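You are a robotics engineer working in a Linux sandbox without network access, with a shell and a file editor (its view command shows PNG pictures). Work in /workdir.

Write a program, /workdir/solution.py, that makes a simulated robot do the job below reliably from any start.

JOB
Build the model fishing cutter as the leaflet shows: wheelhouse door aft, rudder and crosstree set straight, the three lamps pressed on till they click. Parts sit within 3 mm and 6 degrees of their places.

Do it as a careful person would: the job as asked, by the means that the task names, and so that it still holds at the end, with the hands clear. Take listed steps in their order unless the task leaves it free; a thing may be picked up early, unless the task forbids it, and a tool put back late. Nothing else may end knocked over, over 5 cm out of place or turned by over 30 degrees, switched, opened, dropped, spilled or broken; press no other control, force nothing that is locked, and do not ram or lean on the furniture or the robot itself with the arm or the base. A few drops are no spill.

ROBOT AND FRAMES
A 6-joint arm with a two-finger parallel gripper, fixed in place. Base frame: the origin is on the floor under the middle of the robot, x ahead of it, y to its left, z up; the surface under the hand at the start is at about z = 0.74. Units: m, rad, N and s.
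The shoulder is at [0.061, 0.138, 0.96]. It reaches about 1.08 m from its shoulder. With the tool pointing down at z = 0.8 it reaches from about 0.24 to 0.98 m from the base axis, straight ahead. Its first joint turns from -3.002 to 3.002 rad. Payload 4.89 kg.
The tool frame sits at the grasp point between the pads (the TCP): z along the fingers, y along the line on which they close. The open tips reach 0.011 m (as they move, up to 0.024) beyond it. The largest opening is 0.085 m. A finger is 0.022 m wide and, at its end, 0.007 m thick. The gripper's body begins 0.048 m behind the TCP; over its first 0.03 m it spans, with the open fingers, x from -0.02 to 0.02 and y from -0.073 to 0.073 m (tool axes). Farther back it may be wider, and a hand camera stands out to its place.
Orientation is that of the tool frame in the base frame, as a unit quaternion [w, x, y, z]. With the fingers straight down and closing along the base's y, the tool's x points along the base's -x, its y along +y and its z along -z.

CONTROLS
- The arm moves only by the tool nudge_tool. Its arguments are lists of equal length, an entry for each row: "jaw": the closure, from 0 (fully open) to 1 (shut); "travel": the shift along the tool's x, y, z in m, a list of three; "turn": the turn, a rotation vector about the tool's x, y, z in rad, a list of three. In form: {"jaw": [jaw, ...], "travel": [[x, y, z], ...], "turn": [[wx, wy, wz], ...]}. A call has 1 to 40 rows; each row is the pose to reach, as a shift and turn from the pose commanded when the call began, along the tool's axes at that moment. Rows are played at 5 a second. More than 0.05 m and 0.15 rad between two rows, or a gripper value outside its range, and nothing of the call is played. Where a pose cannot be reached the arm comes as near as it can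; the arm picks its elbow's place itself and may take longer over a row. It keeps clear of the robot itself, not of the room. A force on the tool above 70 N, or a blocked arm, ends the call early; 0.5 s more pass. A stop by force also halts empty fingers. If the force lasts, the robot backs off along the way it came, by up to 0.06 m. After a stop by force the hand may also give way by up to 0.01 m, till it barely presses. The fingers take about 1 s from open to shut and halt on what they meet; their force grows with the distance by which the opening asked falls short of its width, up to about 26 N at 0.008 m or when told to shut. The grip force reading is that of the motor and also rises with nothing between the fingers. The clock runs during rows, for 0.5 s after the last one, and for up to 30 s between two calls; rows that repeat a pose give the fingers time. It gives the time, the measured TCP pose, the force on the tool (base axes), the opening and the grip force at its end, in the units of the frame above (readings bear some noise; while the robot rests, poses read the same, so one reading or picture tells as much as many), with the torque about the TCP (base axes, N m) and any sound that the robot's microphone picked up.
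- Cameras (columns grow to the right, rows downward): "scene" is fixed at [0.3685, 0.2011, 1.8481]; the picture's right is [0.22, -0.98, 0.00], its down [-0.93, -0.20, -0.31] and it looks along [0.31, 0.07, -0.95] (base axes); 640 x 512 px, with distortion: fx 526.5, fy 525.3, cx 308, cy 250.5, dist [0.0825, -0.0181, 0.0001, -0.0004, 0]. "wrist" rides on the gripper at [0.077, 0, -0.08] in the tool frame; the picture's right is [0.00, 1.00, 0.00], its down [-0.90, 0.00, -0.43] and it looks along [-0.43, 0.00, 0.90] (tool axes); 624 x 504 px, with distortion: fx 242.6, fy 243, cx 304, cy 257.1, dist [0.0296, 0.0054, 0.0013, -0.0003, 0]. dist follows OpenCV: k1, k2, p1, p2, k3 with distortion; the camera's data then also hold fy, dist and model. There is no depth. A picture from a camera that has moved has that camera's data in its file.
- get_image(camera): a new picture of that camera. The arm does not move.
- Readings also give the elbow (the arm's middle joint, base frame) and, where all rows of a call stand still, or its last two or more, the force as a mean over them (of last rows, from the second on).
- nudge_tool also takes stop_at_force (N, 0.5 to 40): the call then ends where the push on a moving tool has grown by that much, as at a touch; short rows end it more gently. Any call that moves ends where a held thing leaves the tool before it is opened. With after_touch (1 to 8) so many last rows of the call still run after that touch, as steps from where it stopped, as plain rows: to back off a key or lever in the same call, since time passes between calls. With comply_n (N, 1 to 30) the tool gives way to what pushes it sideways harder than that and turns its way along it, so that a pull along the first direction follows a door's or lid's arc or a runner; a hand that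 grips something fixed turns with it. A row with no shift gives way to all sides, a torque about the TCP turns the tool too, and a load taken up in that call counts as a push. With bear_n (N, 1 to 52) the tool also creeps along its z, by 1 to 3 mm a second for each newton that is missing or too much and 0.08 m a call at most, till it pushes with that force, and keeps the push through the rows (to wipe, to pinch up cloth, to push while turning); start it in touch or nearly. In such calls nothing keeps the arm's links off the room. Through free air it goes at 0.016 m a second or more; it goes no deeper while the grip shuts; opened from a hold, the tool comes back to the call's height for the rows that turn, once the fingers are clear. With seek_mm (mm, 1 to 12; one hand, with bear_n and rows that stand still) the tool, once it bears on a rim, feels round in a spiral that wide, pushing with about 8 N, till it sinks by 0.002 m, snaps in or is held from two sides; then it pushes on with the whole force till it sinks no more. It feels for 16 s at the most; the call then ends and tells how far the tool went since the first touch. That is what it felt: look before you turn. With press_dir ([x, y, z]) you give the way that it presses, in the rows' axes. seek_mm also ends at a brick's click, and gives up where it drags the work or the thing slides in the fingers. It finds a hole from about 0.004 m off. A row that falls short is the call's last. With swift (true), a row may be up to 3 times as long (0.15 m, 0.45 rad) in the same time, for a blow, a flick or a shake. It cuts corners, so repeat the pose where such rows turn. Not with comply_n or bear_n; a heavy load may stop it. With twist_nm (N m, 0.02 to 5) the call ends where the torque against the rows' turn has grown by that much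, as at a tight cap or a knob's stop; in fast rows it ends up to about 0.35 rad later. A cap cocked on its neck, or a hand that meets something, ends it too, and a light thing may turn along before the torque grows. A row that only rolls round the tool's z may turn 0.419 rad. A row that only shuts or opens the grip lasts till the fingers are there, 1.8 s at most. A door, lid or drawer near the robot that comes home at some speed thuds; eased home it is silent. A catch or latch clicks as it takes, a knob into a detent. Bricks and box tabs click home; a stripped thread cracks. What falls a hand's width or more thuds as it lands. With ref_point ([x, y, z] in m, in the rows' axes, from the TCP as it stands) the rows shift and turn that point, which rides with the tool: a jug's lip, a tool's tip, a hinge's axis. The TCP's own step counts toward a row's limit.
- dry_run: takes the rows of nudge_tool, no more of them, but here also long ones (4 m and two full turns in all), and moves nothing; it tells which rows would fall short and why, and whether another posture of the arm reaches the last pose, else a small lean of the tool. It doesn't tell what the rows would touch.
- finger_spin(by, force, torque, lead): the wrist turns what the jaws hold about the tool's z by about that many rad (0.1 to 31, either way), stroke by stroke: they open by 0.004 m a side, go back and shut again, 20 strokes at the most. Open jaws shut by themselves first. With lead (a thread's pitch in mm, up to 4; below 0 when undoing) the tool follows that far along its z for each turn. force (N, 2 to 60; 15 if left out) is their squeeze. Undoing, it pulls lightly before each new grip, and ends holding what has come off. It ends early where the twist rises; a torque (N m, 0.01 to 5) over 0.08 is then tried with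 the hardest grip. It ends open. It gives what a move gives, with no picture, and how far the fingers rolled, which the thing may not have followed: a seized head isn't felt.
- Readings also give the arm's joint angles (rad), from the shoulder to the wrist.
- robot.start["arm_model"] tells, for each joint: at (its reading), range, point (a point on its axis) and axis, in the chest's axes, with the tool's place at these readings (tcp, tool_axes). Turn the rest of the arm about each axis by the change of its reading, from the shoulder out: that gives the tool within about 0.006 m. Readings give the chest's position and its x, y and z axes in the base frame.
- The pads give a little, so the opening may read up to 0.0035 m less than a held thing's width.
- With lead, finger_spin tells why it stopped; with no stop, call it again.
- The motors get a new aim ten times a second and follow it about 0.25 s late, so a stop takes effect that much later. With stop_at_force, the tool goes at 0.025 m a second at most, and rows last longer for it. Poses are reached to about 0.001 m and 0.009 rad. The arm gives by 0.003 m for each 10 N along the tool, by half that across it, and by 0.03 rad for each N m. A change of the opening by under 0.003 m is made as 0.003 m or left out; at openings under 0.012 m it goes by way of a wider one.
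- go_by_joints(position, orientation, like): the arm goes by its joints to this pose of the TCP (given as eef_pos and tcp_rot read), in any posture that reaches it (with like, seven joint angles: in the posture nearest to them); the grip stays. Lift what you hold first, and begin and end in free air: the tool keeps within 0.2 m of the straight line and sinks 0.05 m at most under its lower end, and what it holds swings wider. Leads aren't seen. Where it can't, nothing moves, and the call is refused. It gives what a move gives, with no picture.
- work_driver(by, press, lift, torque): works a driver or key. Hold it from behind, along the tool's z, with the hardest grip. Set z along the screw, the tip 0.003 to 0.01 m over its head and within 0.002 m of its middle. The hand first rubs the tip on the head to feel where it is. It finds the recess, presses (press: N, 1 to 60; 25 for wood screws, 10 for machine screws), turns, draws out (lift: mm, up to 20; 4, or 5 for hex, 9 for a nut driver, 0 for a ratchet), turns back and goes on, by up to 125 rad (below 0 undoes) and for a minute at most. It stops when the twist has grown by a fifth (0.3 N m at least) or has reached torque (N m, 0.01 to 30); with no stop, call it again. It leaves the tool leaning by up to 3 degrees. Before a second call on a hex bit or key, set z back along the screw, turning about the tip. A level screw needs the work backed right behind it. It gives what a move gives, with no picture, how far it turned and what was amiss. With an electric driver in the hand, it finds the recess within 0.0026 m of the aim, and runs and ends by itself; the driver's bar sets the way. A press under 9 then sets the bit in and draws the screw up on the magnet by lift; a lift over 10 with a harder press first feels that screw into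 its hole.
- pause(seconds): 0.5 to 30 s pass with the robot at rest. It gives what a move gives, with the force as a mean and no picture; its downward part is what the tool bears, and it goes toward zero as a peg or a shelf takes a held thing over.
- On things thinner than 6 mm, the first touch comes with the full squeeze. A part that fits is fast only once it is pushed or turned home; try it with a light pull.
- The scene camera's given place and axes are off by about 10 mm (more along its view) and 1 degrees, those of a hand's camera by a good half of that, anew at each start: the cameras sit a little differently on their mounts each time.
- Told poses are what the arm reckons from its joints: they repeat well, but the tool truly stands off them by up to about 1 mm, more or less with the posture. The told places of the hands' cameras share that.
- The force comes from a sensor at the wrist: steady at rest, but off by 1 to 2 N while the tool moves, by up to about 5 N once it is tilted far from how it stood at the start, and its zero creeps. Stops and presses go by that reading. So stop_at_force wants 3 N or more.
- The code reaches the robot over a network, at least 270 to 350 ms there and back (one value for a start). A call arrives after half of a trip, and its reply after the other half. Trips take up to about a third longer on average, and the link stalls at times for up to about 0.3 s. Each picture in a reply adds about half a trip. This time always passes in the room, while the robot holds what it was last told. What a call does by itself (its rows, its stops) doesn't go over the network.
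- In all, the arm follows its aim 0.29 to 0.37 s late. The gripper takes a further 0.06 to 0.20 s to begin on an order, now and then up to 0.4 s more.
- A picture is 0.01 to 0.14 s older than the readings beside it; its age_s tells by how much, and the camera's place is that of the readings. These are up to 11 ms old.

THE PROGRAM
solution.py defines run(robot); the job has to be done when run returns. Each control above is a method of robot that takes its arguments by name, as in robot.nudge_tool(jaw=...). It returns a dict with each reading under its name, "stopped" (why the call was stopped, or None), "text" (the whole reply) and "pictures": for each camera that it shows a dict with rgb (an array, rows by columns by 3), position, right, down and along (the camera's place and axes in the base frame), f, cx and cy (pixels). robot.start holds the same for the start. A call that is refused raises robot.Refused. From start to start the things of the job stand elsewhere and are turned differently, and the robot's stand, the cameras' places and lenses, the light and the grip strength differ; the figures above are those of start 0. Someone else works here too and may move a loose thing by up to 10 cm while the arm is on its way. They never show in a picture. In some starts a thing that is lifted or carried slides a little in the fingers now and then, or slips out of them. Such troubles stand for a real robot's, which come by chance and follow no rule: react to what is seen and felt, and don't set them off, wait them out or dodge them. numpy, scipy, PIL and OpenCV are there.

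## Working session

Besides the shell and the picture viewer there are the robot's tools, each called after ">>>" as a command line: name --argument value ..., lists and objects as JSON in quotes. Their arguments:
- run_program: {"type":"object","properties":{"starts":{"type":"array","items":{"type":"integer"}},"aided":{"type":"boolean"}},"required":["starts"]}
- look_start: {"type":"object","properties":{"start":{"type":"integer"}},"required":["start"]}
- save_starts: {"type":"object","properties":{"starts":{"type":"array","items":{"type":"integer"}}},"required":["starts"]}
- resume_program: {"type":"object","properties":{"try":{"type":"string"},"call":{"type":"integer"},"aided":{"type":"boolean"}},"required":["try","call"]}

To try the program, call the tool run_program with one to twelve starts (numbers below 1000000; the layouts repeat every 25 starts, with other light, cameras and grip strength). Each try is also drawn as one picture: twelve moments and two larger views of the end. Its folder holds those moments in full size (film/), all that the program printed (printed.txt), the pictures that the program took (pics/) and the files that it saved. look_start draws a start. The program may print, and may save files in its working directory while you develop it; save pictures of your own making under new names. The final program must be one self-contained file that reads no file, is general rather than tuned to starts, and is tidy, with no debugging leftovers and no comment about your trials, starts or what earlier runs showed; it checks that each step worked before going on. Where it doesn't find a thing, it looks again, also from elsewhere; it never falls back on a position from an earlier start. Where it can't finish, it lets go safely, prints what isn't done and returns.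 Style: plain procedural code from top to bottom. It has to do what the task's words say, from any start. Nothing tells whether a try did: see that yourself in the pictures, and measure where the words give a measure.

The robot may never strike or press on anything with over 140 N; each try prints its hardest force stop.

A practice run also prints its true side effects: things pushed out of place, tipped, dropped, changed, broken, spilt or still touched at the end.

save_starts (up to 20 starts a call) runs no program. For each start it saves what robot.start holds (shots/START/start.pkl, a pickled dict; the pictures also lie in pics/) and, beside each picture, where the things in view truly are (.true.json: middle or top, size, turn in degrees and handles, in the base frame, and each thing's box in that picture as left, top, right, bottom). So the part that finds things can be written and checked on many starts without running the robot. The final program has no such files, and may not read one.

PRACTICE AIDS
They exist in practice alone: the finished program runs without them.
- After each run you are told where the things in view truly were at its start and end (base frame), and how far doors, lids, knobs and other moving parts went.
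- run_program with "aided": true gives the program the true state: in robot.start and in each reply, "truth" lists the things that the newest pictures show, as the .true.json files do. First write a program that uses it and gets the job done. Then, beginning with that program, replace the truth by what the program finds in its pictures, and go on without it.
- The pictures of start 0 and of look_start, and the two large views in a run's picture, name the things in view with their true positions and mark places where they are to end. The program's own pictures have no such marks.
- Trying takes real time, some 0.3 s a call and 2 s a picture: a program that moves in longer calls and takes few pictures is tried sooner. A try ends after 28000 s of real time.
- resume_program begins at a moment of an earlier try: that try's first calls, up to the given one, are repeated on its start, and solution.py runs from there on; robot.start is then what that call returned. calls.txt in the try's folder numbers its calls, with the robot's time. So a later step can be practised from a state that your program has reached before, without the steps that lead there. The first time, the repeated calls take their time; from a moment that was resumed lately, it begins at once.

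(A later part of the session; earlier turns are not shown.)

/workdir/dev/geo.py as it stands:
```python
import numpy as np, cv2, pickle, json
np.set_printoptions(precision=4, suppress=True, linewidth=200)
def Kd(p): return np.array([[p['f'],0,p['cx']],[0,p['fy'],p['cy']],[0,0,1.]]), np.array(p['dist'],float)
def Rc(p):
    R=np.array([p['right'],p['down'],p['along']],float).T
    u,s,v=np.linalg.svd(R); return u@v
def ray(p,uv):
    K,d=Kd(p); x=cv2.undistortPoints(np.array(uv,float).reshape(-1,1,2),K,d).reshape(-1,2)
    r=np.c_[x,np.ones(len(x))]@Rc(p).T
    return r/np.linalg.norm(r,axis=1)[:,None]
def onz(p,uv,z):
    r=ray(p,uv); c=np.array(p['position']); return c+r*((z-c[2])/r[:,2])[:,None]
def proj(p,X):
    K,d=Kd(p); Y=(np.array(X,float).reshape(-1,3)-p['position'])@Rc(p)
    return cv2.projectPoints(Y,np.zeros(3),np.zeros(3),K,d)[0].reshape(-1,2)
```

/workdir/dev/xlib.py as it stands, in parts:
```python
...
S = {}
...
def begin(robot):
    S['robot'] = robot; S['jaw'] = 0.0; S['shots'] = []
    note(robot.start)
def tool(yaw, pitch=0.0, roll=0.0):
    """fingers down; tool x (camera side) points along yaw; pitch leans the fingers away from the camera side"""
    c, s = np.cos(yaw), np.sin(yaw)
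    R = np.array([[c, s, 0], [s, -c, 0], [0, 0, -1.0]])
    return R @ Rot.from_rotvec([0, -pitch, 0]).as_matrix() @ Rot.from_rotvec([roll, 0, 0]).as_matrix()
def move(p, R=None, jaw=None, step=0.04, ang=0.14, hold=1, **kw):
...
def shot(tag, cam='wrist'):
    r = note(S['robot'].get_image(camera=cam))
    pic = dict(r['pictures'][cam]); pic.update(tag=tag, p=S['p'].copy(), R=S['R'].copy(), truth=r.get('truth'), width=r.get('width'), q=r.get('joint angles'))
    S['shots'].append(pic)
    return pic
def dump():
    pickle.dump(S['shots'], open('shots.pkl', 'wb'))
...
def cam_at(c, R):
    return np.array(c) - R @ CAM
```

```bash
cd /workdir/dev; python3 -c "
from geo import *
sh=pickle.load(open('../runs/003_start0/shots.pkl','rb'))
ims=[cv2.rotate(s['rgb'][:,:,::-1],cv2.ROTATE_180) for s in sh]
cv2.imwrite('../v/a.png',np.vstack([np.hstack(ims[0:3]),np.hstack(ims[4:7]),np.hstack(ims[8:11])]))
print(sh[0]['truth'])
"
```

```text
[{'name': 'cutter hull', 'centre': [0.755, 0.38, 0.821], 'size': [0.399, 0.126, 0.162], 'yaw': 176.0, 'tilt': 0, 'foot_top_z': [0.74, 0.902]}, {'name': 'wheelhouse', 'centre': [0.496, -0.161, 0.76], 'size': [0.048, 0.05, 0.04], 'yaw': -70.0, 'tilt': 0, 'foot_top_z': [0.74, 0.78]}, {'name': 'wheelhouse roof', 'centre': [0.481, 0.147, 0.744], 'size': [0.056, 0.058, 0.009], 'yaw': -123.0, 'tilt': 0, 'foot_top_z': [0.74, 0.749]}, {'name': 'funnel', 'centre': [0.718, 0.127, 0.764], 'size': [0.02, 0.02, 0.048], 'yaw': 99.0, 'tilt': 0, 'foot_top_z': [0.74, 0.788]}, {'name': 'fish hatch', 'centre': [0.603, 0.249, 0.755], 'size': [0.05, 0.056, 0.031], 'yaw': -98.0, 'tilt': 0, 'foot_top_z': [0.74, 0.771]}, {'name': 'lifebuoy', 'centre': [0.557, 0.495, 0.745], 'size': [0.033, 0.031, 0.01], 'yaw': 173.0, 'tilt': 0, 'foot_top_z': [0.74, 0.75]}, {'name': 'fish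 box', 'centre': [0.683, 0.224, 0.751], 'size': [0.028, 0.048, 0.023], 'yaw': 9.0, 'tilt': 0, 'foot_top_z': [0.74, 0.763]}, {'name': 'fish box', 'centre': [0.74, -0.069, 0.751], 'size': [0.028, 0.048, 0.023], 'yaw': -19.0, 'tilt': 0, 'foot_top_z': [0.74, 0.763]}, {'name': 'capstan', 'centre': [0.459, 0.483, 0.752], 'size': [0.024, 0.024, 0.025], 'yaw': -68.0, 'tilt': 0, 'foot_top_z': [0.74, 0.765]}, {'name': 'main mast', 'centre': [0.72, 0.582, 0.822], 'size': [0.012, 0.012, 0.14], 'yaw': -117.0, 'tilt': 0, 'foot_top_z': [0.752, 0.892]}, {'name': 'crosstree', 'centre': [0.465, -0.065, 0.744], 'size': [0.014, 0.068, 0.009], 'yaw': -79.0, 'tilt': 0, 'foot_top_z': [0.74, 0.749]}, {'name': 'mizzen mast', 'centre': [0.684, 0.638, 0.82], 'size': [0.076, 0.012, 0.138], 'yaw': -117.0, 'tilt': 2, 'foot_top_z': [0.75, 0.89]}, {'name': 'danish flag', 'centre': [0.627, 0.649, 0.782], 'size': [0.05, 0.014, 0.031], 'yaw': -117.0, 'tilt': 3, 'foot_top_z': [0.765, 0.799]}, {'name': 'rudder', 'centre': [0.577, 0.677, 0.792], 'size': [0.051, 0.012, 0.074], 'yaw': -117.0, 'tilt': 3, 'foot_top_z': [0.754, 0.831]}, {'name': 'red side lamp', 'centre': [0.637, 0.503, 0.747], 'size': [0.015, 0.015, 0.024], 'yaw': -118.0, 'tilt': 90, 'foot_top_z': [0.74, 0.755]}, {'name': 'green side lamp', 'centre': [0.533, 0.253, 0.747], 'size': [0.015, 0.015, 0.024], 'yaw': 80.0, 'tilt': 90, 'foot_top_z': [0.74, 0.755]}]
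```

View /workdir/v/a.png

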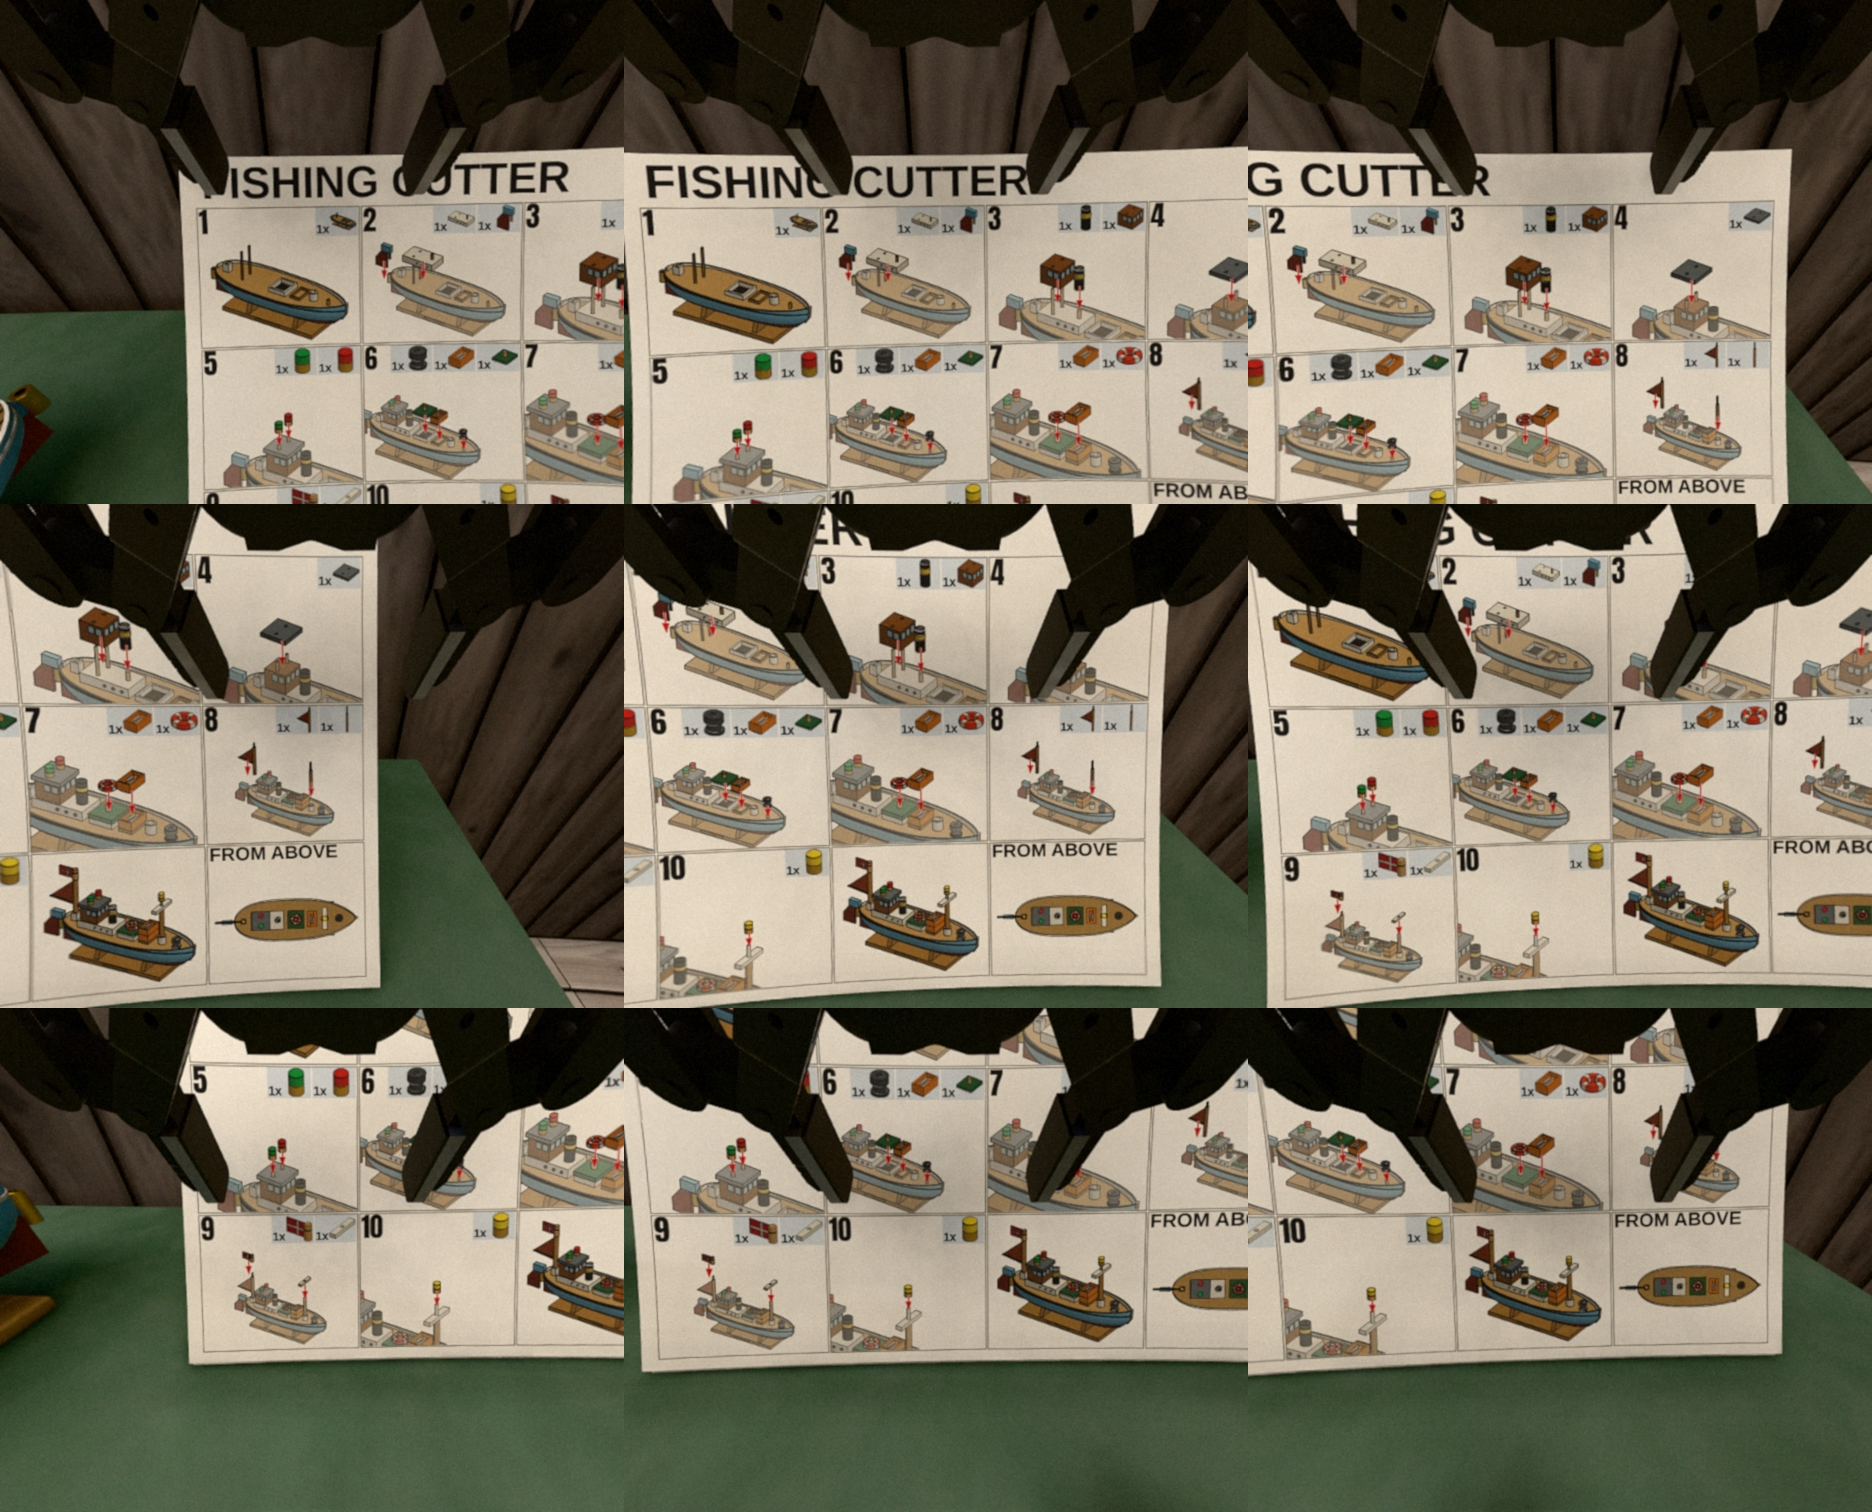

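```bash
cd /workdir/dev; python3 -c "
from geo import *
sh=pickle.load(open('../runs/003_start0/shots.pkl','rb'))
ims=[cv2.rotate(s['rgb'][:,:,::-1],cv2.ROTATE_180) for s in sh]
up=lambda a,k:cv2.resize(a,None,fx=k,fy=k,interpolation=cv2.INTER_LANCZOS4)
cv2.imwrite('../v/a.png',up(ims[1][200:500,20:540],3.4))
cv2.imwrite('../v/b.png',up(ims[5][195:495,30:550],3.4))
"
```

```text
(no output)
```

View /workdir/v/a.png

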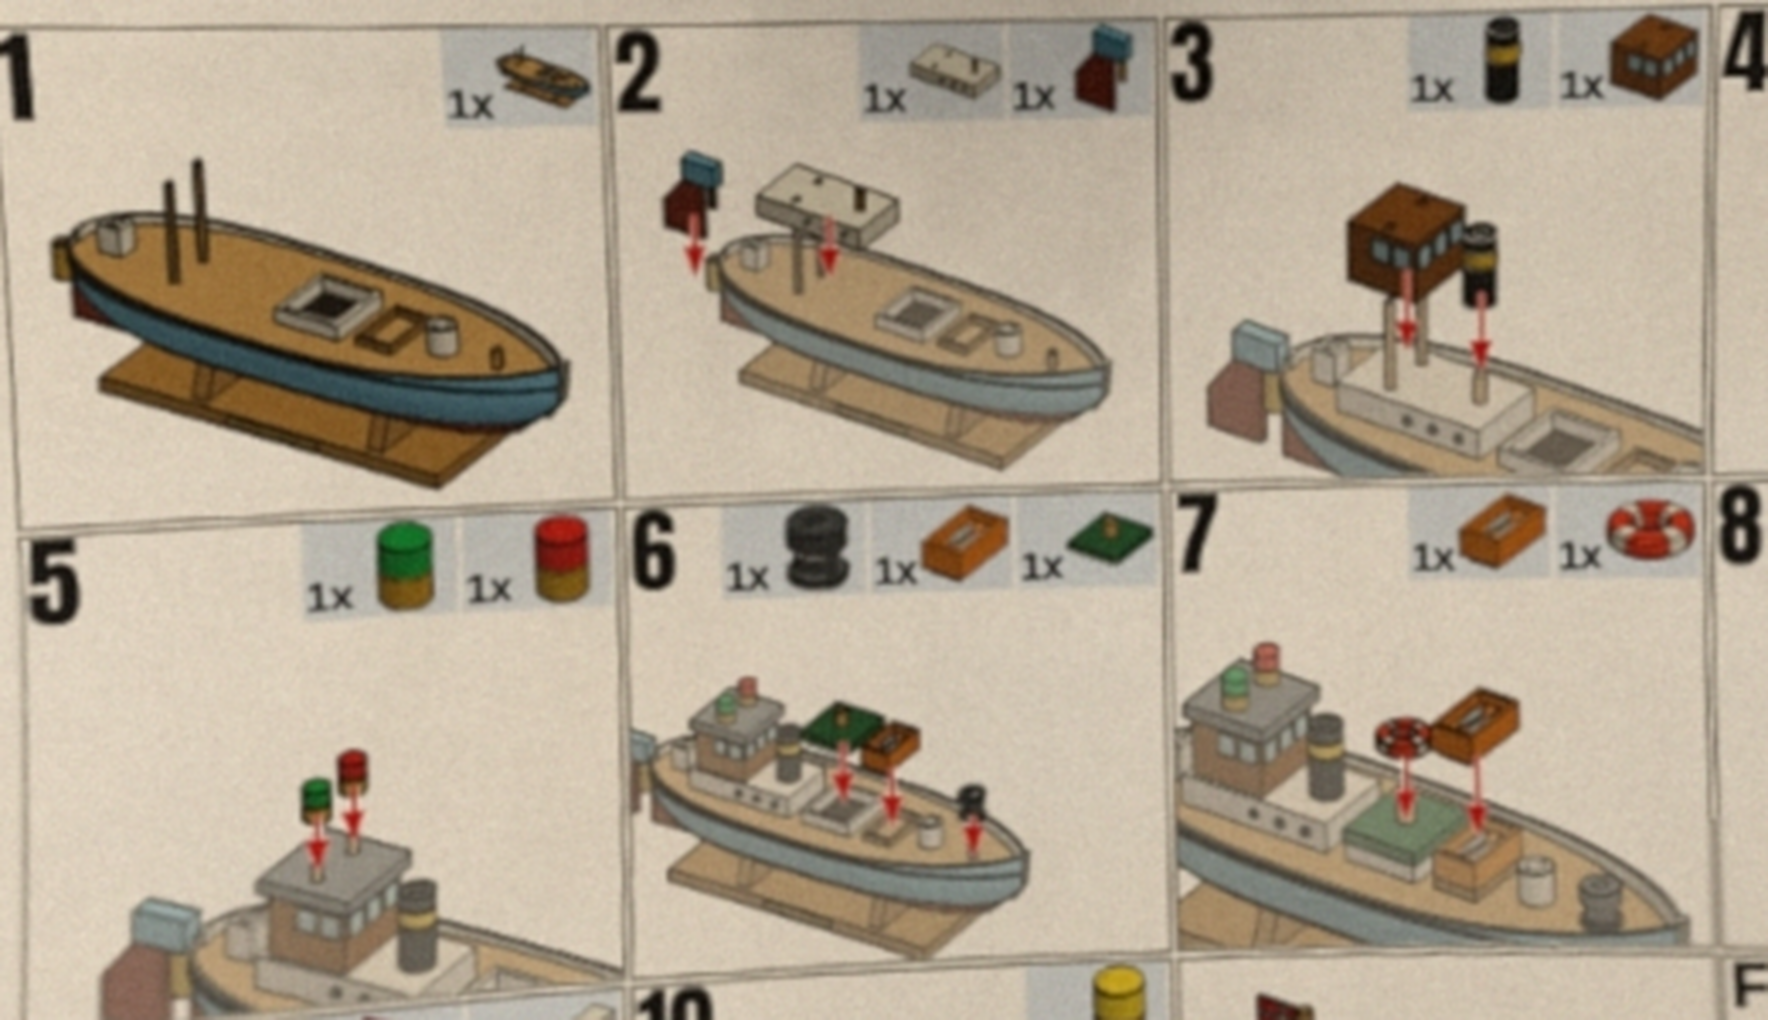

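View /workdir/v/b.png

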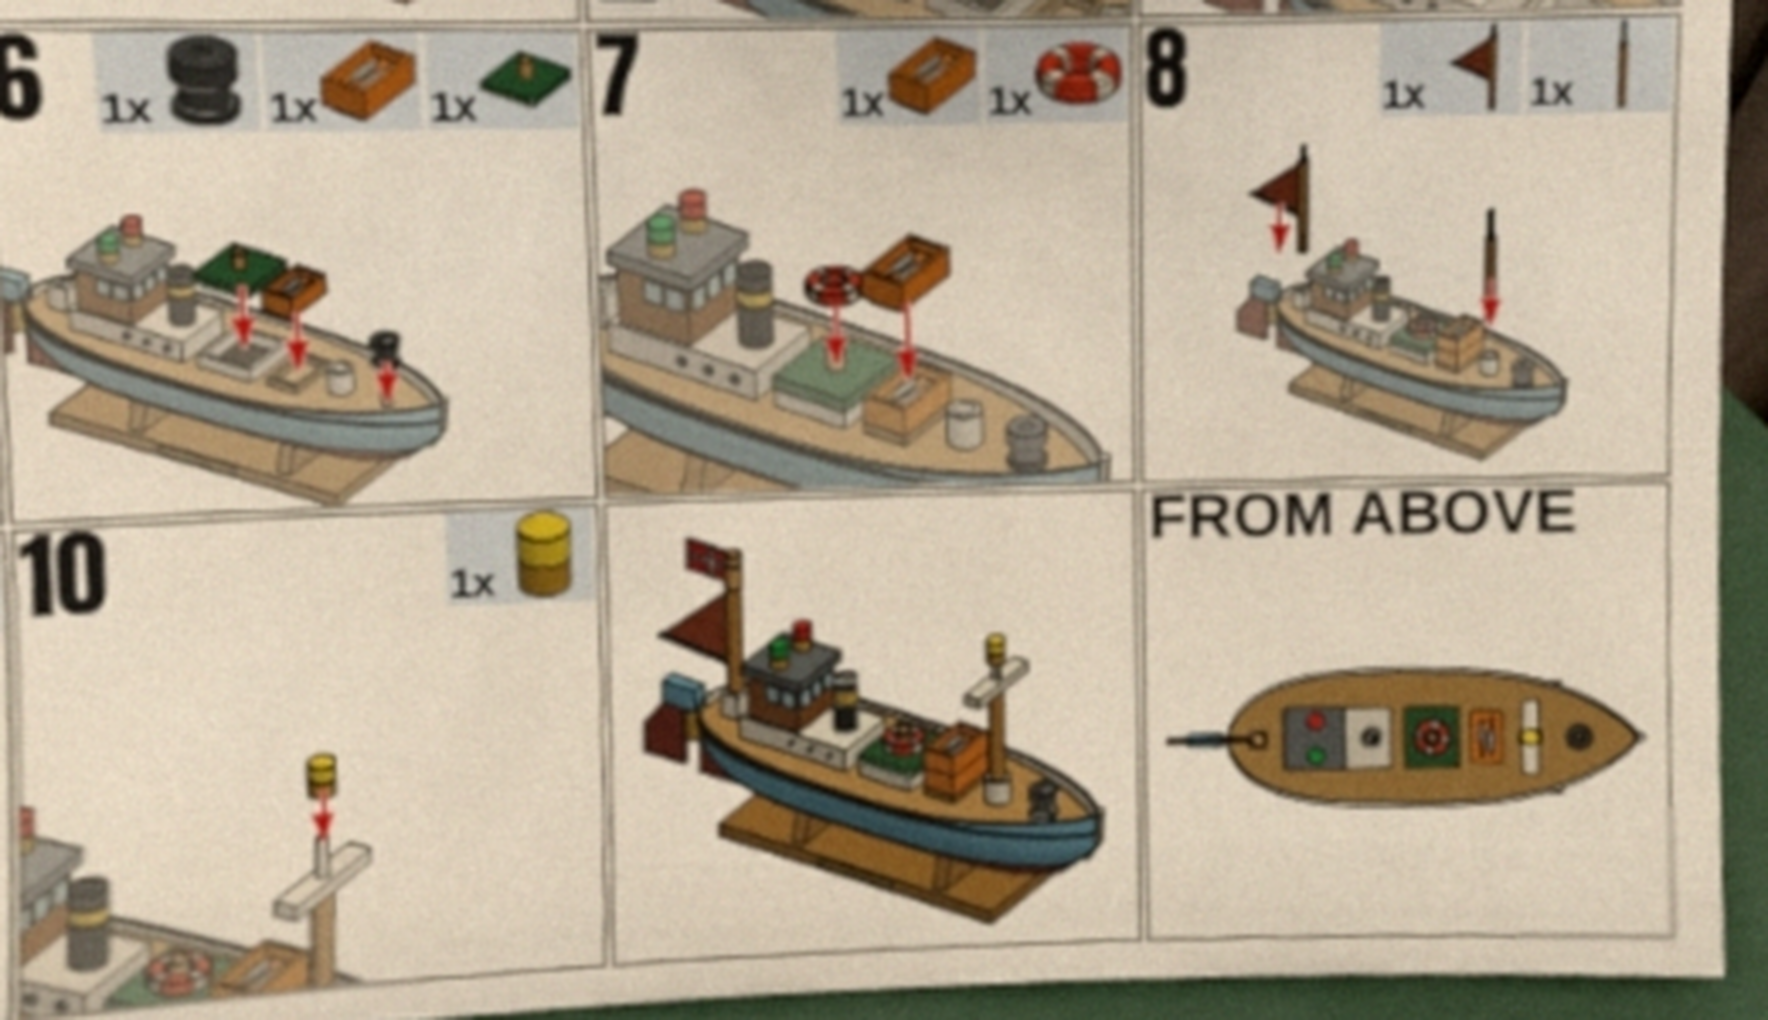

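```bash
cd /workdir/dev; python3 -c "
from geo import *
for s in range(12):
    d=pickle.load(open(f'../shots/{s}/start.pkl','rb'))
    m=d['arm_model']; P=np.array(m['point'])
    th={}
    for c in ('scene','wrist'):
        for t in json.load(open(f'../shots/{s}/pics/000_{c}.true.json'))['things']: th[(t['name'],tuple(t['centre']))]=t
    rr=sorted([(round(float(np.hypot(t['centre'][0]-P[0,0],t['centre'][1]-P[0,1])),3),t['name']) for t in th.values()])
    print(s,d['chest position'],P[0],np.round(np.linalg.norm(np.diff(P,axis=0),axis=1),3),m['range'][0],len(th),rr[0],rr[-3:])
print(m)
"
```

```text
0 [0.0001, 0.0, 0.9599] [0.06 0.   0.  ] [0.138 0.    0.445 0.392 0.127 0.141] [-2.96706, 2.96706] 16 (0.41, 'crosstree') [(0.862, 'danish flag'), (0.88, 'main mast'), (0.892, 'mizzen mast')]
1 [0.0001, 0.0001, 0.96] [0.06 0.   0.  ] [0.138 0.    0.445 0.392 0.127 0.142] [-2.96706, 2.96706] 16 (0.577, 'wheelhouse') [(1.012, 'wheelhouse roof'), (1.017, 'crosstree'), (1.018, 'engine casing')]
2 [-0.0001, 0.0, 0.9602] [0.06 0.   0.  ] [0.138 0.    0.445 0.392 0.127 0.141] [-2.96706, 2.96706] 16 (0.525, 'fish box') [(0.923, 'fish box'), (0.946, 'capstan'), (0.977, 'fish hatch')]
3 [0.0001, -0.0002, 0.9601] [0.06 0.   0.  ] [0.138 0.    0.445 0.392 0.127 0.141] [-2.96706, 2.96706] 16 (0.532, 'red side lamp') [(0.886, 'wheelhouse roof'), (0.921, 'fish box'), (0.922, 'fish box')]
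4 [0.0001, 0.0001, 0.9601] [0.06 0.   0.  ] [0.138 0.    0.445 0.392 0.127 0.141] [-2.96706, 2.96706] 16 (0.491, 'capstan') [(0.834, 'main mast'), (0.852, 'wheelhouse roof'), (0.882, 'engine casing')]
5 [0.0, 0.0001, 0.96] [0.06 0.   0.  ] [0.138 0.    0.445 0.392 0.127 0.141] [-2.96706, 2.96706] 16 (0.462, 'red side lamp') [(0.865, 'engine casing'), (0.872, 'wheelhouse roof'), (0.905, 'fish hatch')]
6 [-0.0001, 0.0002, 0.9597] [0.06 0.   0.  ] [0.138 0.    0.445 0.392 0.127 0.141] [-2.96706, 2.96706] 16 (0.605, 'lifebuoy') [(0.96, 'capstan'), (0.994, 'engine casing'), (1.001, 'fish box')]
7 [0.0, 0.0, 0.9601] [0.06 0.   0.  ] [0.138 0.    0.445 0.392 0.127 0.141] [-2.96706, 2.96706] 16 (0.512, 'capstan') [(0.899, 'fish hatch'), (0.939, 'engine casing'), (0.954, 'crosstree')]
8 [-0.0, -0.0, 0.9601] [0.06 0.   0.  ] [0.138 0.    0.445 0.392 0.127 0.141] [-2.96706, 2.96706] 16 (0.494, 'lifebuoy') [(0.879, 'wheelhouse'), (0.91, 'engine casing'), (0.916, 'fish box')]
9 [-0.0001, 0.0, 0.96] [0.06 0.   0.  ] [0.138 0.    0.445 0.392 0.127 0.141] [-2.96706, 2.96706] 16 (0.606, 'red side lamp') [(0.914, 'fish hatch'), (0.917, 'wheelhouse'), (0.925, 'wheelhouse roof')]
10 [-0.0002, -0.0001, 0.96] [0.06 0.   0.  ] [0.138 0.    0.445 0.392 0.127 0.141] [-2.96706, 2.96706] 16 (0.473, 'capstan') [(0.922, 'wheelhouse roof'), (0.936, 'wheelhouse'), (1.004, 'engine casing')]
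11 [-0.0, -0.0, 0.9599] [0.06 0.   0.  ] [0.138 0.    0.445 0.392 0.127 0.141] [-2.96706, 2.96706] 16 (0.464, 'rudder') [(0.808, 'engine casing'), (0.841, 'fish box'), (0.868, 'wheelhouse roof')]
{'at': [0.19059, -0.06807, 0.0, 1.71234, 1.6434, 1.5708, 0.18972], 'range': [[-2.96706, 2.96706], [-1.65806, 1.95477], [0.0, 0.0], [0.03491, 2.86234], [-1.15192, 4.76475], [-2.96706, 2.96706], [-3.05433, 3.05433]], 'point': [[0.06, 0.0, 0.0], [0.0339, 0.1355, 0.0], [0.0339, 0.1355, 0.0], [0.0303, 0.0014, 0.424], [0.4141, 0.0755, 0.3953], [0.3901, 0.2002, 0.3953], [0.4882, 0.2191, 0.2952]], 'axis': [[0.0, 0.0, 1.0], [-0.1895, 0.9819, 0.0], [0.0, 0.0, 0.0], [-0.1895, 0.9819, 0.0], [0.1895, -0.9819, 0.0], [-0.9819, -0.1895, 0.0008], [-0.0008, -0.0001, -1.0]], 'slides': [False, False, False, False, False, False, False], 'tcp': [0.4881, 0.2191, 0.1531], 'tool_axes': [[-1.0, -0.0009, 0.0008], [-0.0009, 1.0, -0.0001], [-0.0008, -0.0001, -1.0]]}
```

```bash
cd /workdir && cat >> dev/xlib.py <<'EOF'
def ik(p, R):
    W = np.array(p) - 0.242 * R[:, 2] - np.array([0.06, 0, 0.96])
    r = np.hypot(W[0], W[1])
    q1 = np.arctan2(W[1], W[0]) - np.arcsin(0.134 / r)
    y1 = np.array([-np.sin(q1), np.cos(q1), 0])
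    u = np.cross(R[:, 2], y1); u /= np.linalg.norm(u)
    V = W - 0.1 * u - 0.134 * y1
    q7 = np.arctan2(np.cross(-u, R[:, 0]) @ R[:, 2], -u @ R[:, 0])
    return np.linalg.norm(V), q7
def ok(p, R):
    d, q7 = ik(p, R)
    return 0.25 < d < 0.808 and abs(q7) < 2.9
def yawof(R):
    return np.arctan2(R[1, 1], R[0, 1]) + np.pi / 2
def travel(p, R, zs=1.0):
    if S['p'][2] < zs - 0.01:
        q = np.r_[S['p'][:2], zs]
        while ik(q, S['R'])[0] > 0.805: q[:2] *= 0.99
        move(q, hold=0)
    a = ik(S['p'], S['R'])[1]; b = ik(p, R)[1]
    top = np.r_[p[:2], max(zs, p[2])]
    while ik(top, R)[0] > 0.805: top[:2] *= 0.99
    if abs(a - b) > 2.0:
        mid = (S['p'] + top) / 2
        Rm = S['R'] @ Rot.from_rotvec([0, 0, (b - a) / 2]).as_matrix()
        Rm = tool(yawof(Rm))
        while ik(mid, Rm)[0] > 0.805: mid[:2] *= 0.99
        move(mid, Rm, hold=0)
    move(top, R, hold=0)
    return move(p, R, hold=2)
def view(t, yaw, pitch, dist, off=0.0):
    """camera dist from t; t appears off rad above the picture's centre"""
    R = tool(yaw, pitch); a = np.radians(25.5) - off
    d = R @ np.array([-np.sin(a), 0, np.cos(a)])
    return cam_at(np.array(t) - d * dist, R), R
EOF
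cat > dev/x2.py <<'EOF'
def run(robot):
    begin(robot)
    print(ik(S['p'],S['R']), robot.start['joint angles'])
    H=np.array([0.713,-0.132,0.83]); hy=np.radians(-90); ex=np.array([np.cos(hy),np.sin(hy),0])
    for k,yaw in enumerate(np.radians([90,180,270,320,40])):
        for x in ((-0.18,-0.1,0,0.08,0.15) if k%2==0 else (0.15,0.08,0,-0.1,-0.18)):
            R=tool(yaw)
            zt=0.925
            p,R=view(H+ex*x,yaw,0,0.18,off=0.2); p[2]=zt
            if not ok(p,R): print('skip',yaw,x); continue
            travel(p,R,0.925); shot('hull')
    for x in (-0.2,-0.1,0,0.08,0.15):
        p,R=view(H+ex*x+[0,0,0.01],np.pi,np.radians(40),0.17,off=0.2)
        print(p)
        travel(p,R,0.93); shot('hullside')
    for x,yaw in ((-0.2,90),(-0.2,130),(0.15,270),(0.15,230)):
        p,R=view(H+ex*x,np.radians(yaw),np.radians(35),0.16,off=0.2)
        print(p)
        travel(p,R,0.95); shot('hullside')
    parts={'casing':(0.713,-0.476,0.78),'house':(0.54,-0.253,0.78),'funnel':(0.48,-0.404,0.788),'hatch':(0.582,-0.351,0.771),'box':(0.568,-0.461,0.763),'capstan':(0.558,0.012,0.765),'cross':(0.547,-0.592,0.749),'red':(0.461,-0.293,0.755),'buoy':(0.824,-0.074,0.75),'roof':(0.859,-0.339,0.749)}
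    for n,t in parts.items():
        t=np.array(t)
        for yaw,pitch in ((100,0),(180,0),(260,0),(220,40),(140,40)):
            if n in('buoy',) and pitch: continue
            if n=='buoy' and yaw==180: continue
            if n=='roof' and (pitch or yaw==260): continue
            if n in ('capstan','house') and yaw==(220 if n=='capstan' else 140): yaw=180
            c=np.r_[t[:2],(t[2]+0.74)/2]
            p,R=view(c,np.radians(yaw),np.radians(pitch),0.13,off=0.15)
            zmin=0.81 if n not in ('buoy',) else 0.87
            if p[2]<zmin:
                p,R=view(c,np.radians(yaw),np.radians(pitch),0.13+(zmin-p[2])/np.cos(np.radians(25.5+pitch)-0.15),off=0.15)
            if not ok(p,R): print('skip',n,yaw); continue
            travel(p,R,0.93 if n in('buoy','roof','capstan','house') else 0.85); shot(n)
        q=S['p'].copy(); q[2]=0.95; move(q,hold=0)
    for t in ((0.657,0.21,0.82),(0.585,0.2,0.82),(0.50,0.18,0.79)):
        for yaw,pitch in ((110,0),(200,0),(290,0),(110,40),(200,40),(290,40)):
            c=np.array(t)
            p,R=view(c,np.radians(yaw),np.radians(pitch),0.13,off=0.15)
            zmin=0.915 if t[0]>0.55 else 0.86
            if p[2]<zmin:
                p,R=view(c,np.radians(yaw),np.radians(pitch),0.13+(zmin-p[2])/np.cos(np.radians(25.5+pitch)-0.15),off=0.15)
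            if not ok(p,R): print('skip',t,yaw); continue
            travel(p,R,0.96); shot('rack')
    q=S['p'].copy(); q[2]=1.0; move(q,hold=0)
    dump()
EOF
cat dev/xlib.py dev/x2.py > solution.py
```

```text
(no output)
```

>>> run_program --starts '[11]' --aided true

```text
start 11: the program ran to its end; ended at 584 s after 351 calls; force stops 0; side effects: none; picture: runs/004_start11/film.png
truly, at the start (base frame, m): cutter hull middle [0.713, -0.132, 0.821], turned -90.0 degrees; engine casing middle [0.713, -0.476, 0.76], turned 34.0 degrees; wheelhouse middle [0.54, -0.253, 0.76], turned -28.0 degrees; wheelhouse roof middle [0.859, -0.339, 0.744], turned 68.0 degrees; funnel middle [0.48, -0.404, 0.764], turned -137.0 degrees; fish hatch middle [0.582, -0.351, 0.755], turned -123.0 degrees; lifebuoy middle [0.824, -0.074, 0.745], turned 170.0 degrees; fish box middle [0.568, -0.461, 0.751], turned 114.0 degrees; fish box middle [0.891, -0.129, 0.751], turned 158.0 degrees; capstan middle [0.558, 0.012, 0.752], turned -140.0 degrees; main mast middle [0.657, 0.21, 0.822], turned -73.0 degrees; crosstree middle [0.547, -0.592, 0.744], turned 161.0 degrees; mizzen mast middle [0.592, 0.226, 0.82], turned -73.0 degrees; danish flag middle [0.543, 0.195, 0.782], turned -73.0 degrees; rudder middle [0.488, 0.18, 0.792], turned -73.0 degrees; red side lamp middle [0.461, -0.293, 0.747], turned 27.0 degrees
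truly, at the end (base frame, m): cutter hull middle [0.713, -0.132, 0.821], turned -90.0 degrees; engine casing middle [0.713, -0.476, 0.76], turned 34.0 degrees; wheelhouse middle [0.54, -0.253, 0.76], turned -28.0 degrees; wheelhouse roof middle [0.859, -0.339, 0.744], turned 68.0 degrees; funnel middle [0.48, -0.404, 0.764], turned -137.0 degrees; fish hatch middle [0.582, -0.351, 0.755], turned -123.0 degrees; lifebuoy middle [0.824, -0.074, 0.745], turned 170.0 degrees; fish box middle [0.568, -0.461, 0.751], turned 114.0 degrees; fish box middle [0.891, -0.129, 0.751], turned 158.0 degrees; capstan middle [0.558, 0.012, 0.752], turned -140.0 degrees; main mast middle [0.657, 0.21, 0.822], turned -73.0 degrees; crosstree middle [0.547, -0.592, 0.744], turned 161.0 degrees; mizzen mast middle [0.592, 0.226, 0.82], turned -73.0 degrees; danish flag middle [0.543, 0.195, 0.782], turned -73.0 degrees; rudder middle [0.488, 0.18, 0.792], turned -73.0 degrees; red side lamp middle [0.461, -0.293, 0.747], turned 27.0 degrees
(np.float64(0.5358759058772997), np.float64(0.18887654717640598)) [0.19, -0.068, 0.0, 1.712, 1.644, 1.571, 0.19]
skip 5.585053606381854 0.15
skip 5.585053606381854 0.08
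[0.6858 0.068  0.928 ]
[ 0.6858 -0.032   0.928 ]
[ 0.6858 -0.132   0.928 ]
[ 0.6858 -0.212   0.928 ]
[ 0.6858 -0.282   0.928 ]
[0.713  0.0799 0.9135]
[0.7054 0.0771 0.9135]
[ 0.713  -0.2939  0.9135]
[ 0.7054 -0.2911  0.9135]
skip capstan 180
skip red 140
skip (0.5, 0.18, 0.79) 200
```

```bash
cd /workdir/dev; cat >> geo.py <<'EOF'
def sheet(ims,cols,name,scale=1.0,labels=None):
    out=[]
    for i,a in enumerate(ims):
        a=cv2.resize(a,None,fx=scale,fy=scale,interpolation=cv2.INTER_CUBIC if scale>1 else cv2.INTER_AREA).copy()
        if labels is not None: cv2.putText(a,str(labels[i]),(5,20),0,0.6,(255,255,0),2)
        out.append(a)
    h=max(a.shape[0] for a in out); w=max(a.shape[1] for a in out)
    out=[cv2.copyMakeBorder(a,0,h-a.shape[0],0,w-a.shape[1],0) for a in out]
    while len(out)%cols: out.append(np.zeros_like(out[0]))
    cv2.imwrite('/workdir/v/'+name,np.vstack([np.hstack(out[i:i+cols]) for i in range(0,len(out),cols)])[:,:,::-1])
EOF
python3 -c "
from geo import *
sh=pickle.load(open('../runs/004_start11/shots.pkl','rb'))
print([(i,s['tag']) for i,s in enumerate(sh)])
I=[0,2,4,5,7,9,23,24,25,27,28,30]
sheet([sh[i]['rgb'] for i in I],3,'a.png',1,I)
"
```

```text
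[(0, 'hull'), (1, 'hull'), (2, 'hull'), (3, 'hull'), (4, 'hull'), (5, 'hull'), (6, 'hull'), (7, 'hull'), (8, 'hull'), (9, 'hull'), (10, 'hull'), (11, 'hull'), (12, 'hull'), (13, 'hull'), (14, 'hull'), (15, 'hull'), (16, 'hull'), (17, 'hull'), (18, 'hull'), (19, 'hull'), (20, 'hull'), (21, 'hull'), (22, 'hull'), (23, 'hullside'), (24, 'hullside'), (25, 'hullside'), (26, 'hullside'), (27, 'hullside'), (28, 'hullside'), (29, 'hullside'), (30, 'hullside'), (31, 'hullside'), (32, 'casing'), (33, 'casing'), (34, 'casing'), (35, 'casing'), (36, 'casing'), (37, 'house'), (38, 'house'), (39, 'house'), (40, 'house'), (41, 'house'), (42, 'funnel'), (43, 'funnel'), (44, 'funnel'), (45, 'funnel'), (46, 'funnel'), (47, 'hatch'), (48, 'hatch'), (49, 'hatch'), (50, 'hatch'), (51, 'hatch'), (52, 'box'), (53, 'box'), (54, 'box'), (55, 'box'), (56, 'box'), (57, 'capstan'), (58, 'capstan'), (59, 'capstan'), (60, 'capstan'), (61, 'cross'), (62, 'cross'), (63, 'cross'), (64, 'cross'), (65, 'cross'), (66, 'red'), (67, 'red'), (68, 'red'), (69, 'red'), (70, 'buoy'), (71, 'buoy'), (72, 'roof'), (73, 'roof'), (74, 'rack'), (75, 'rack'), (76, 'rack'), (77, 'rack'), (78, 'rack'), (79, 'rack'), (80, 'rack'), (81, 'rack'), (82, 'rack'), (83, 'rack'), (84, 'rack'), (85, 'rack'), (86, 'rack'), (87, 'rack'), (88, 'rack'), (89, 'rack'), (90, 'rack')]
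```

View /workdir/v/a.png

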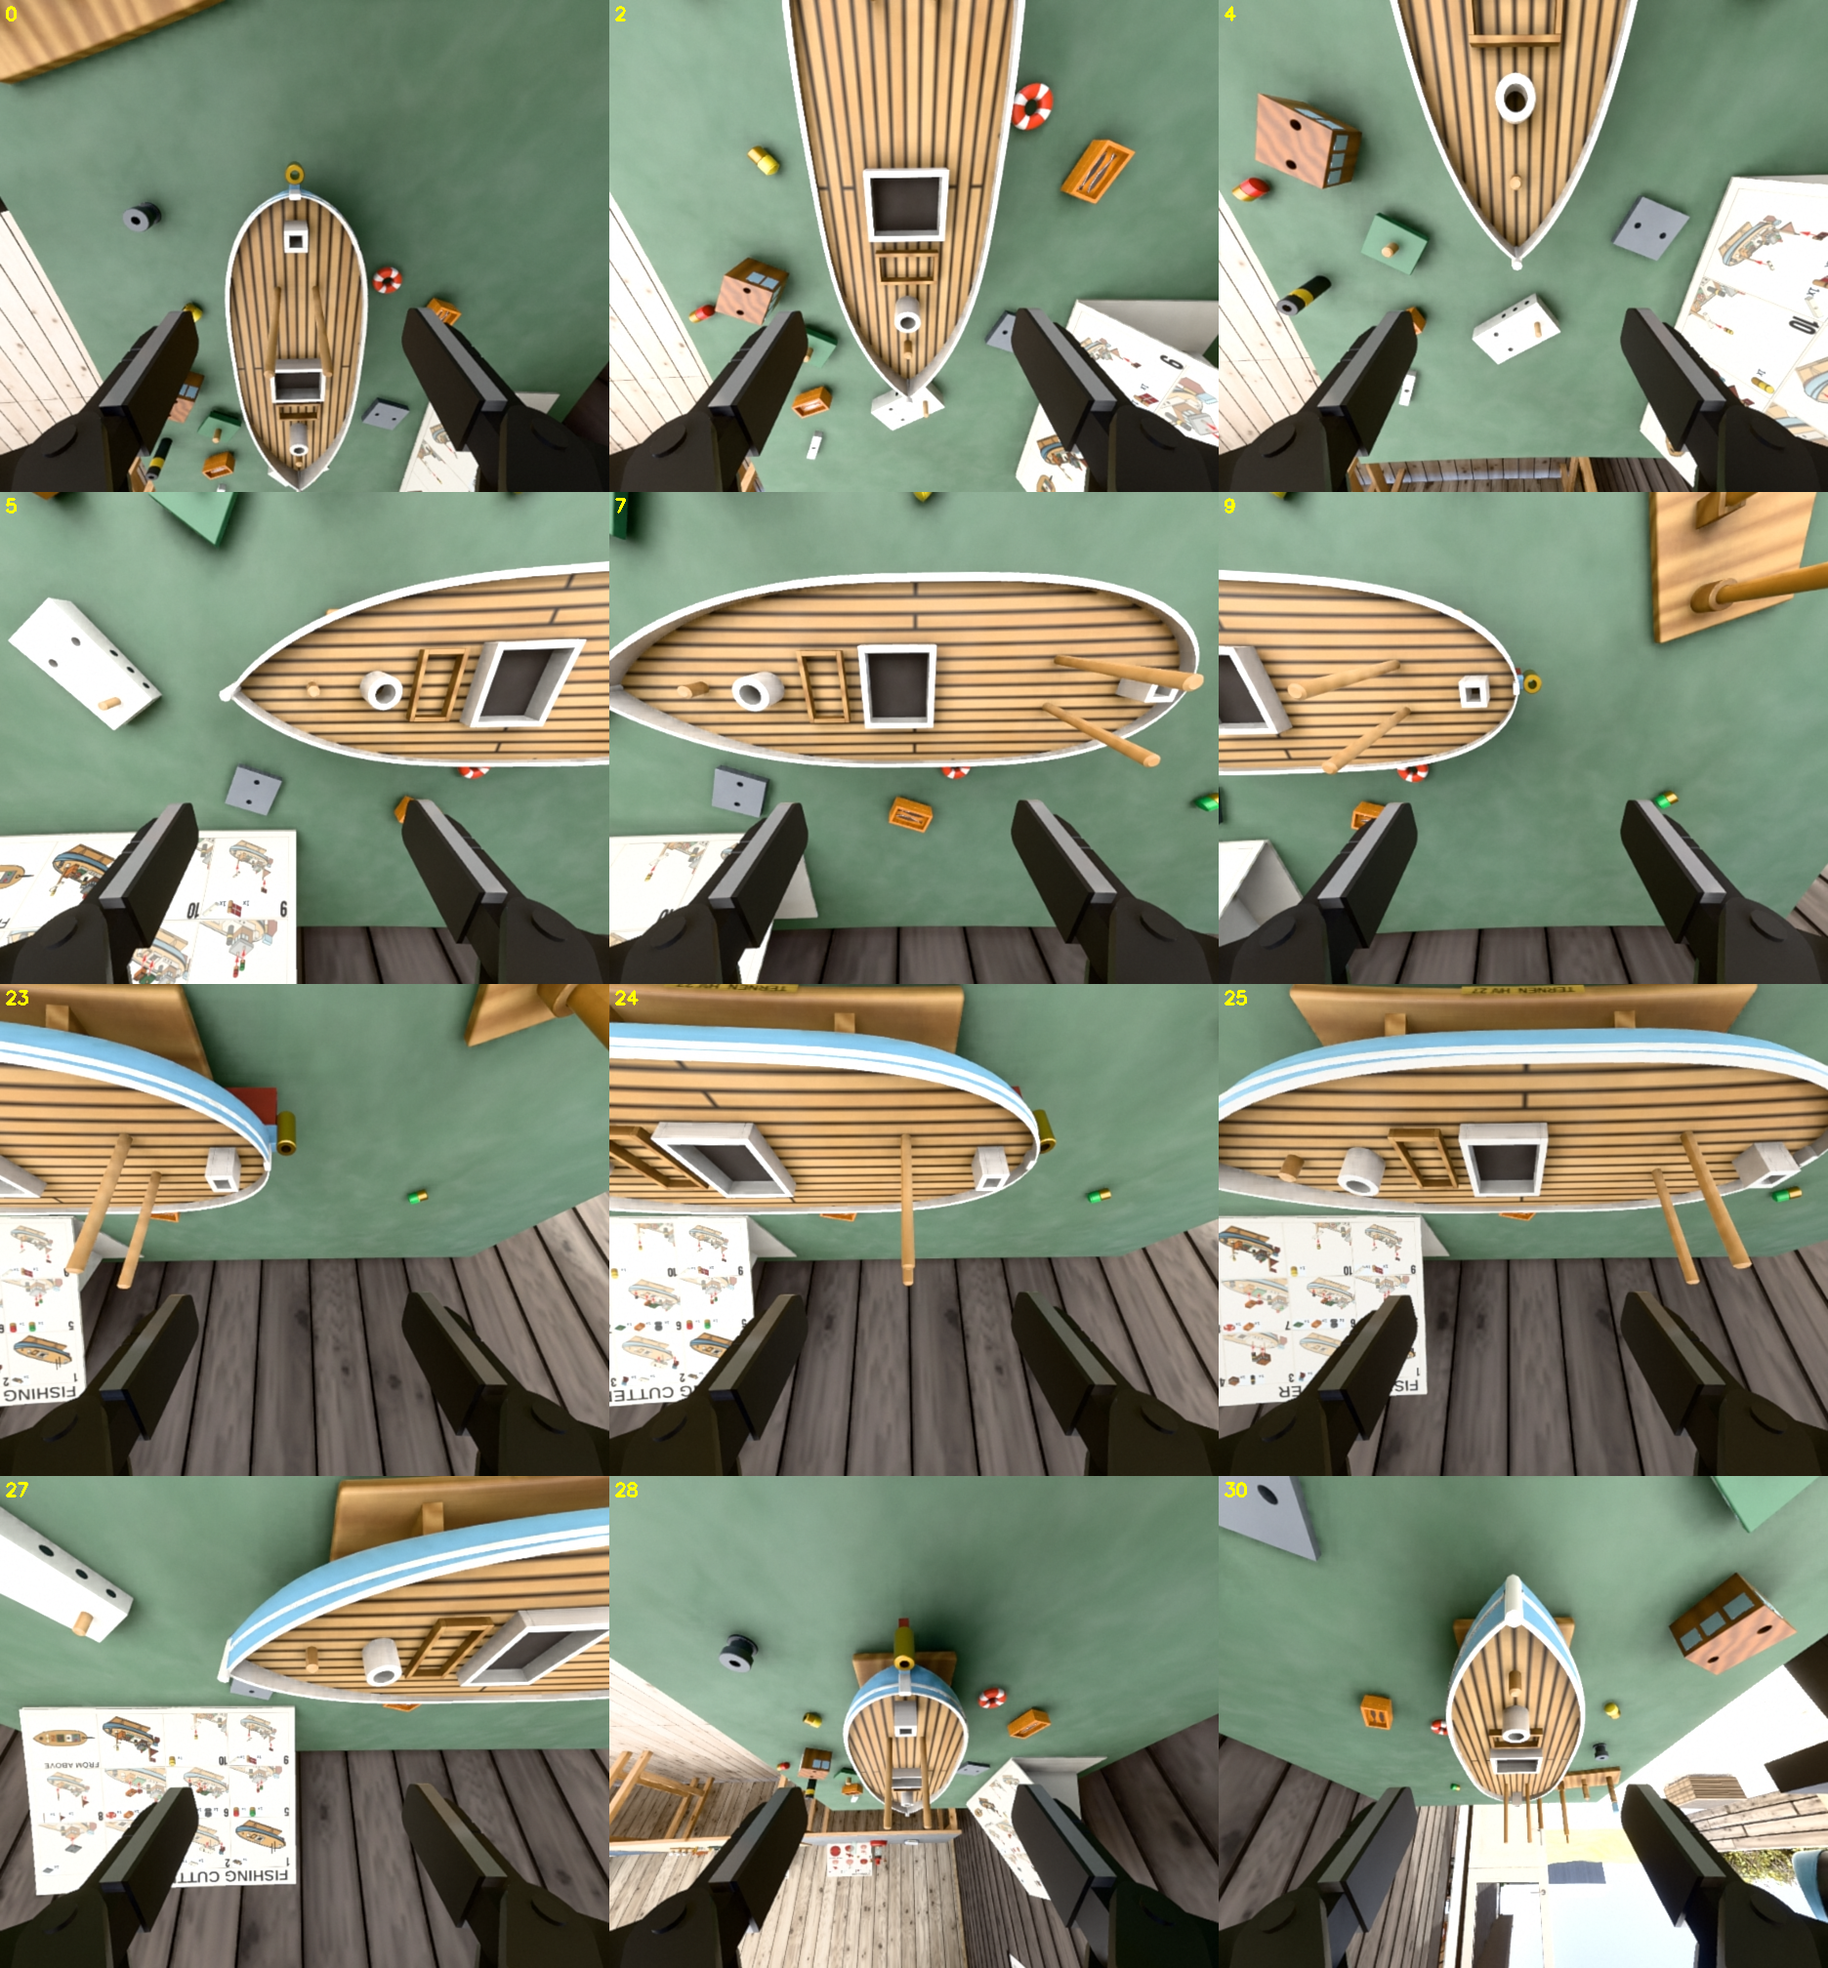

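```bash
cd /workdir/dev; python3 -c "
from geo import *
sh=pickle.load(open('../runs/004_start11/shots.pkl','rb'))
I=[32,33,35,36,37,38,39,40,42,45,47,50,51,52,53,55,56,57,59,61,64,66,69,70,72]
sheet([sh[i]['rgb'][110:310,210:410] for i in I],5,'a.png',1.85,I)
I=[75,77,78,79,81,83,84,85,87,88,89,90]
sheet([sh[i]['rgb'] for i in I],3,'b.png',1,I)
"
```

```text
(no output)
```

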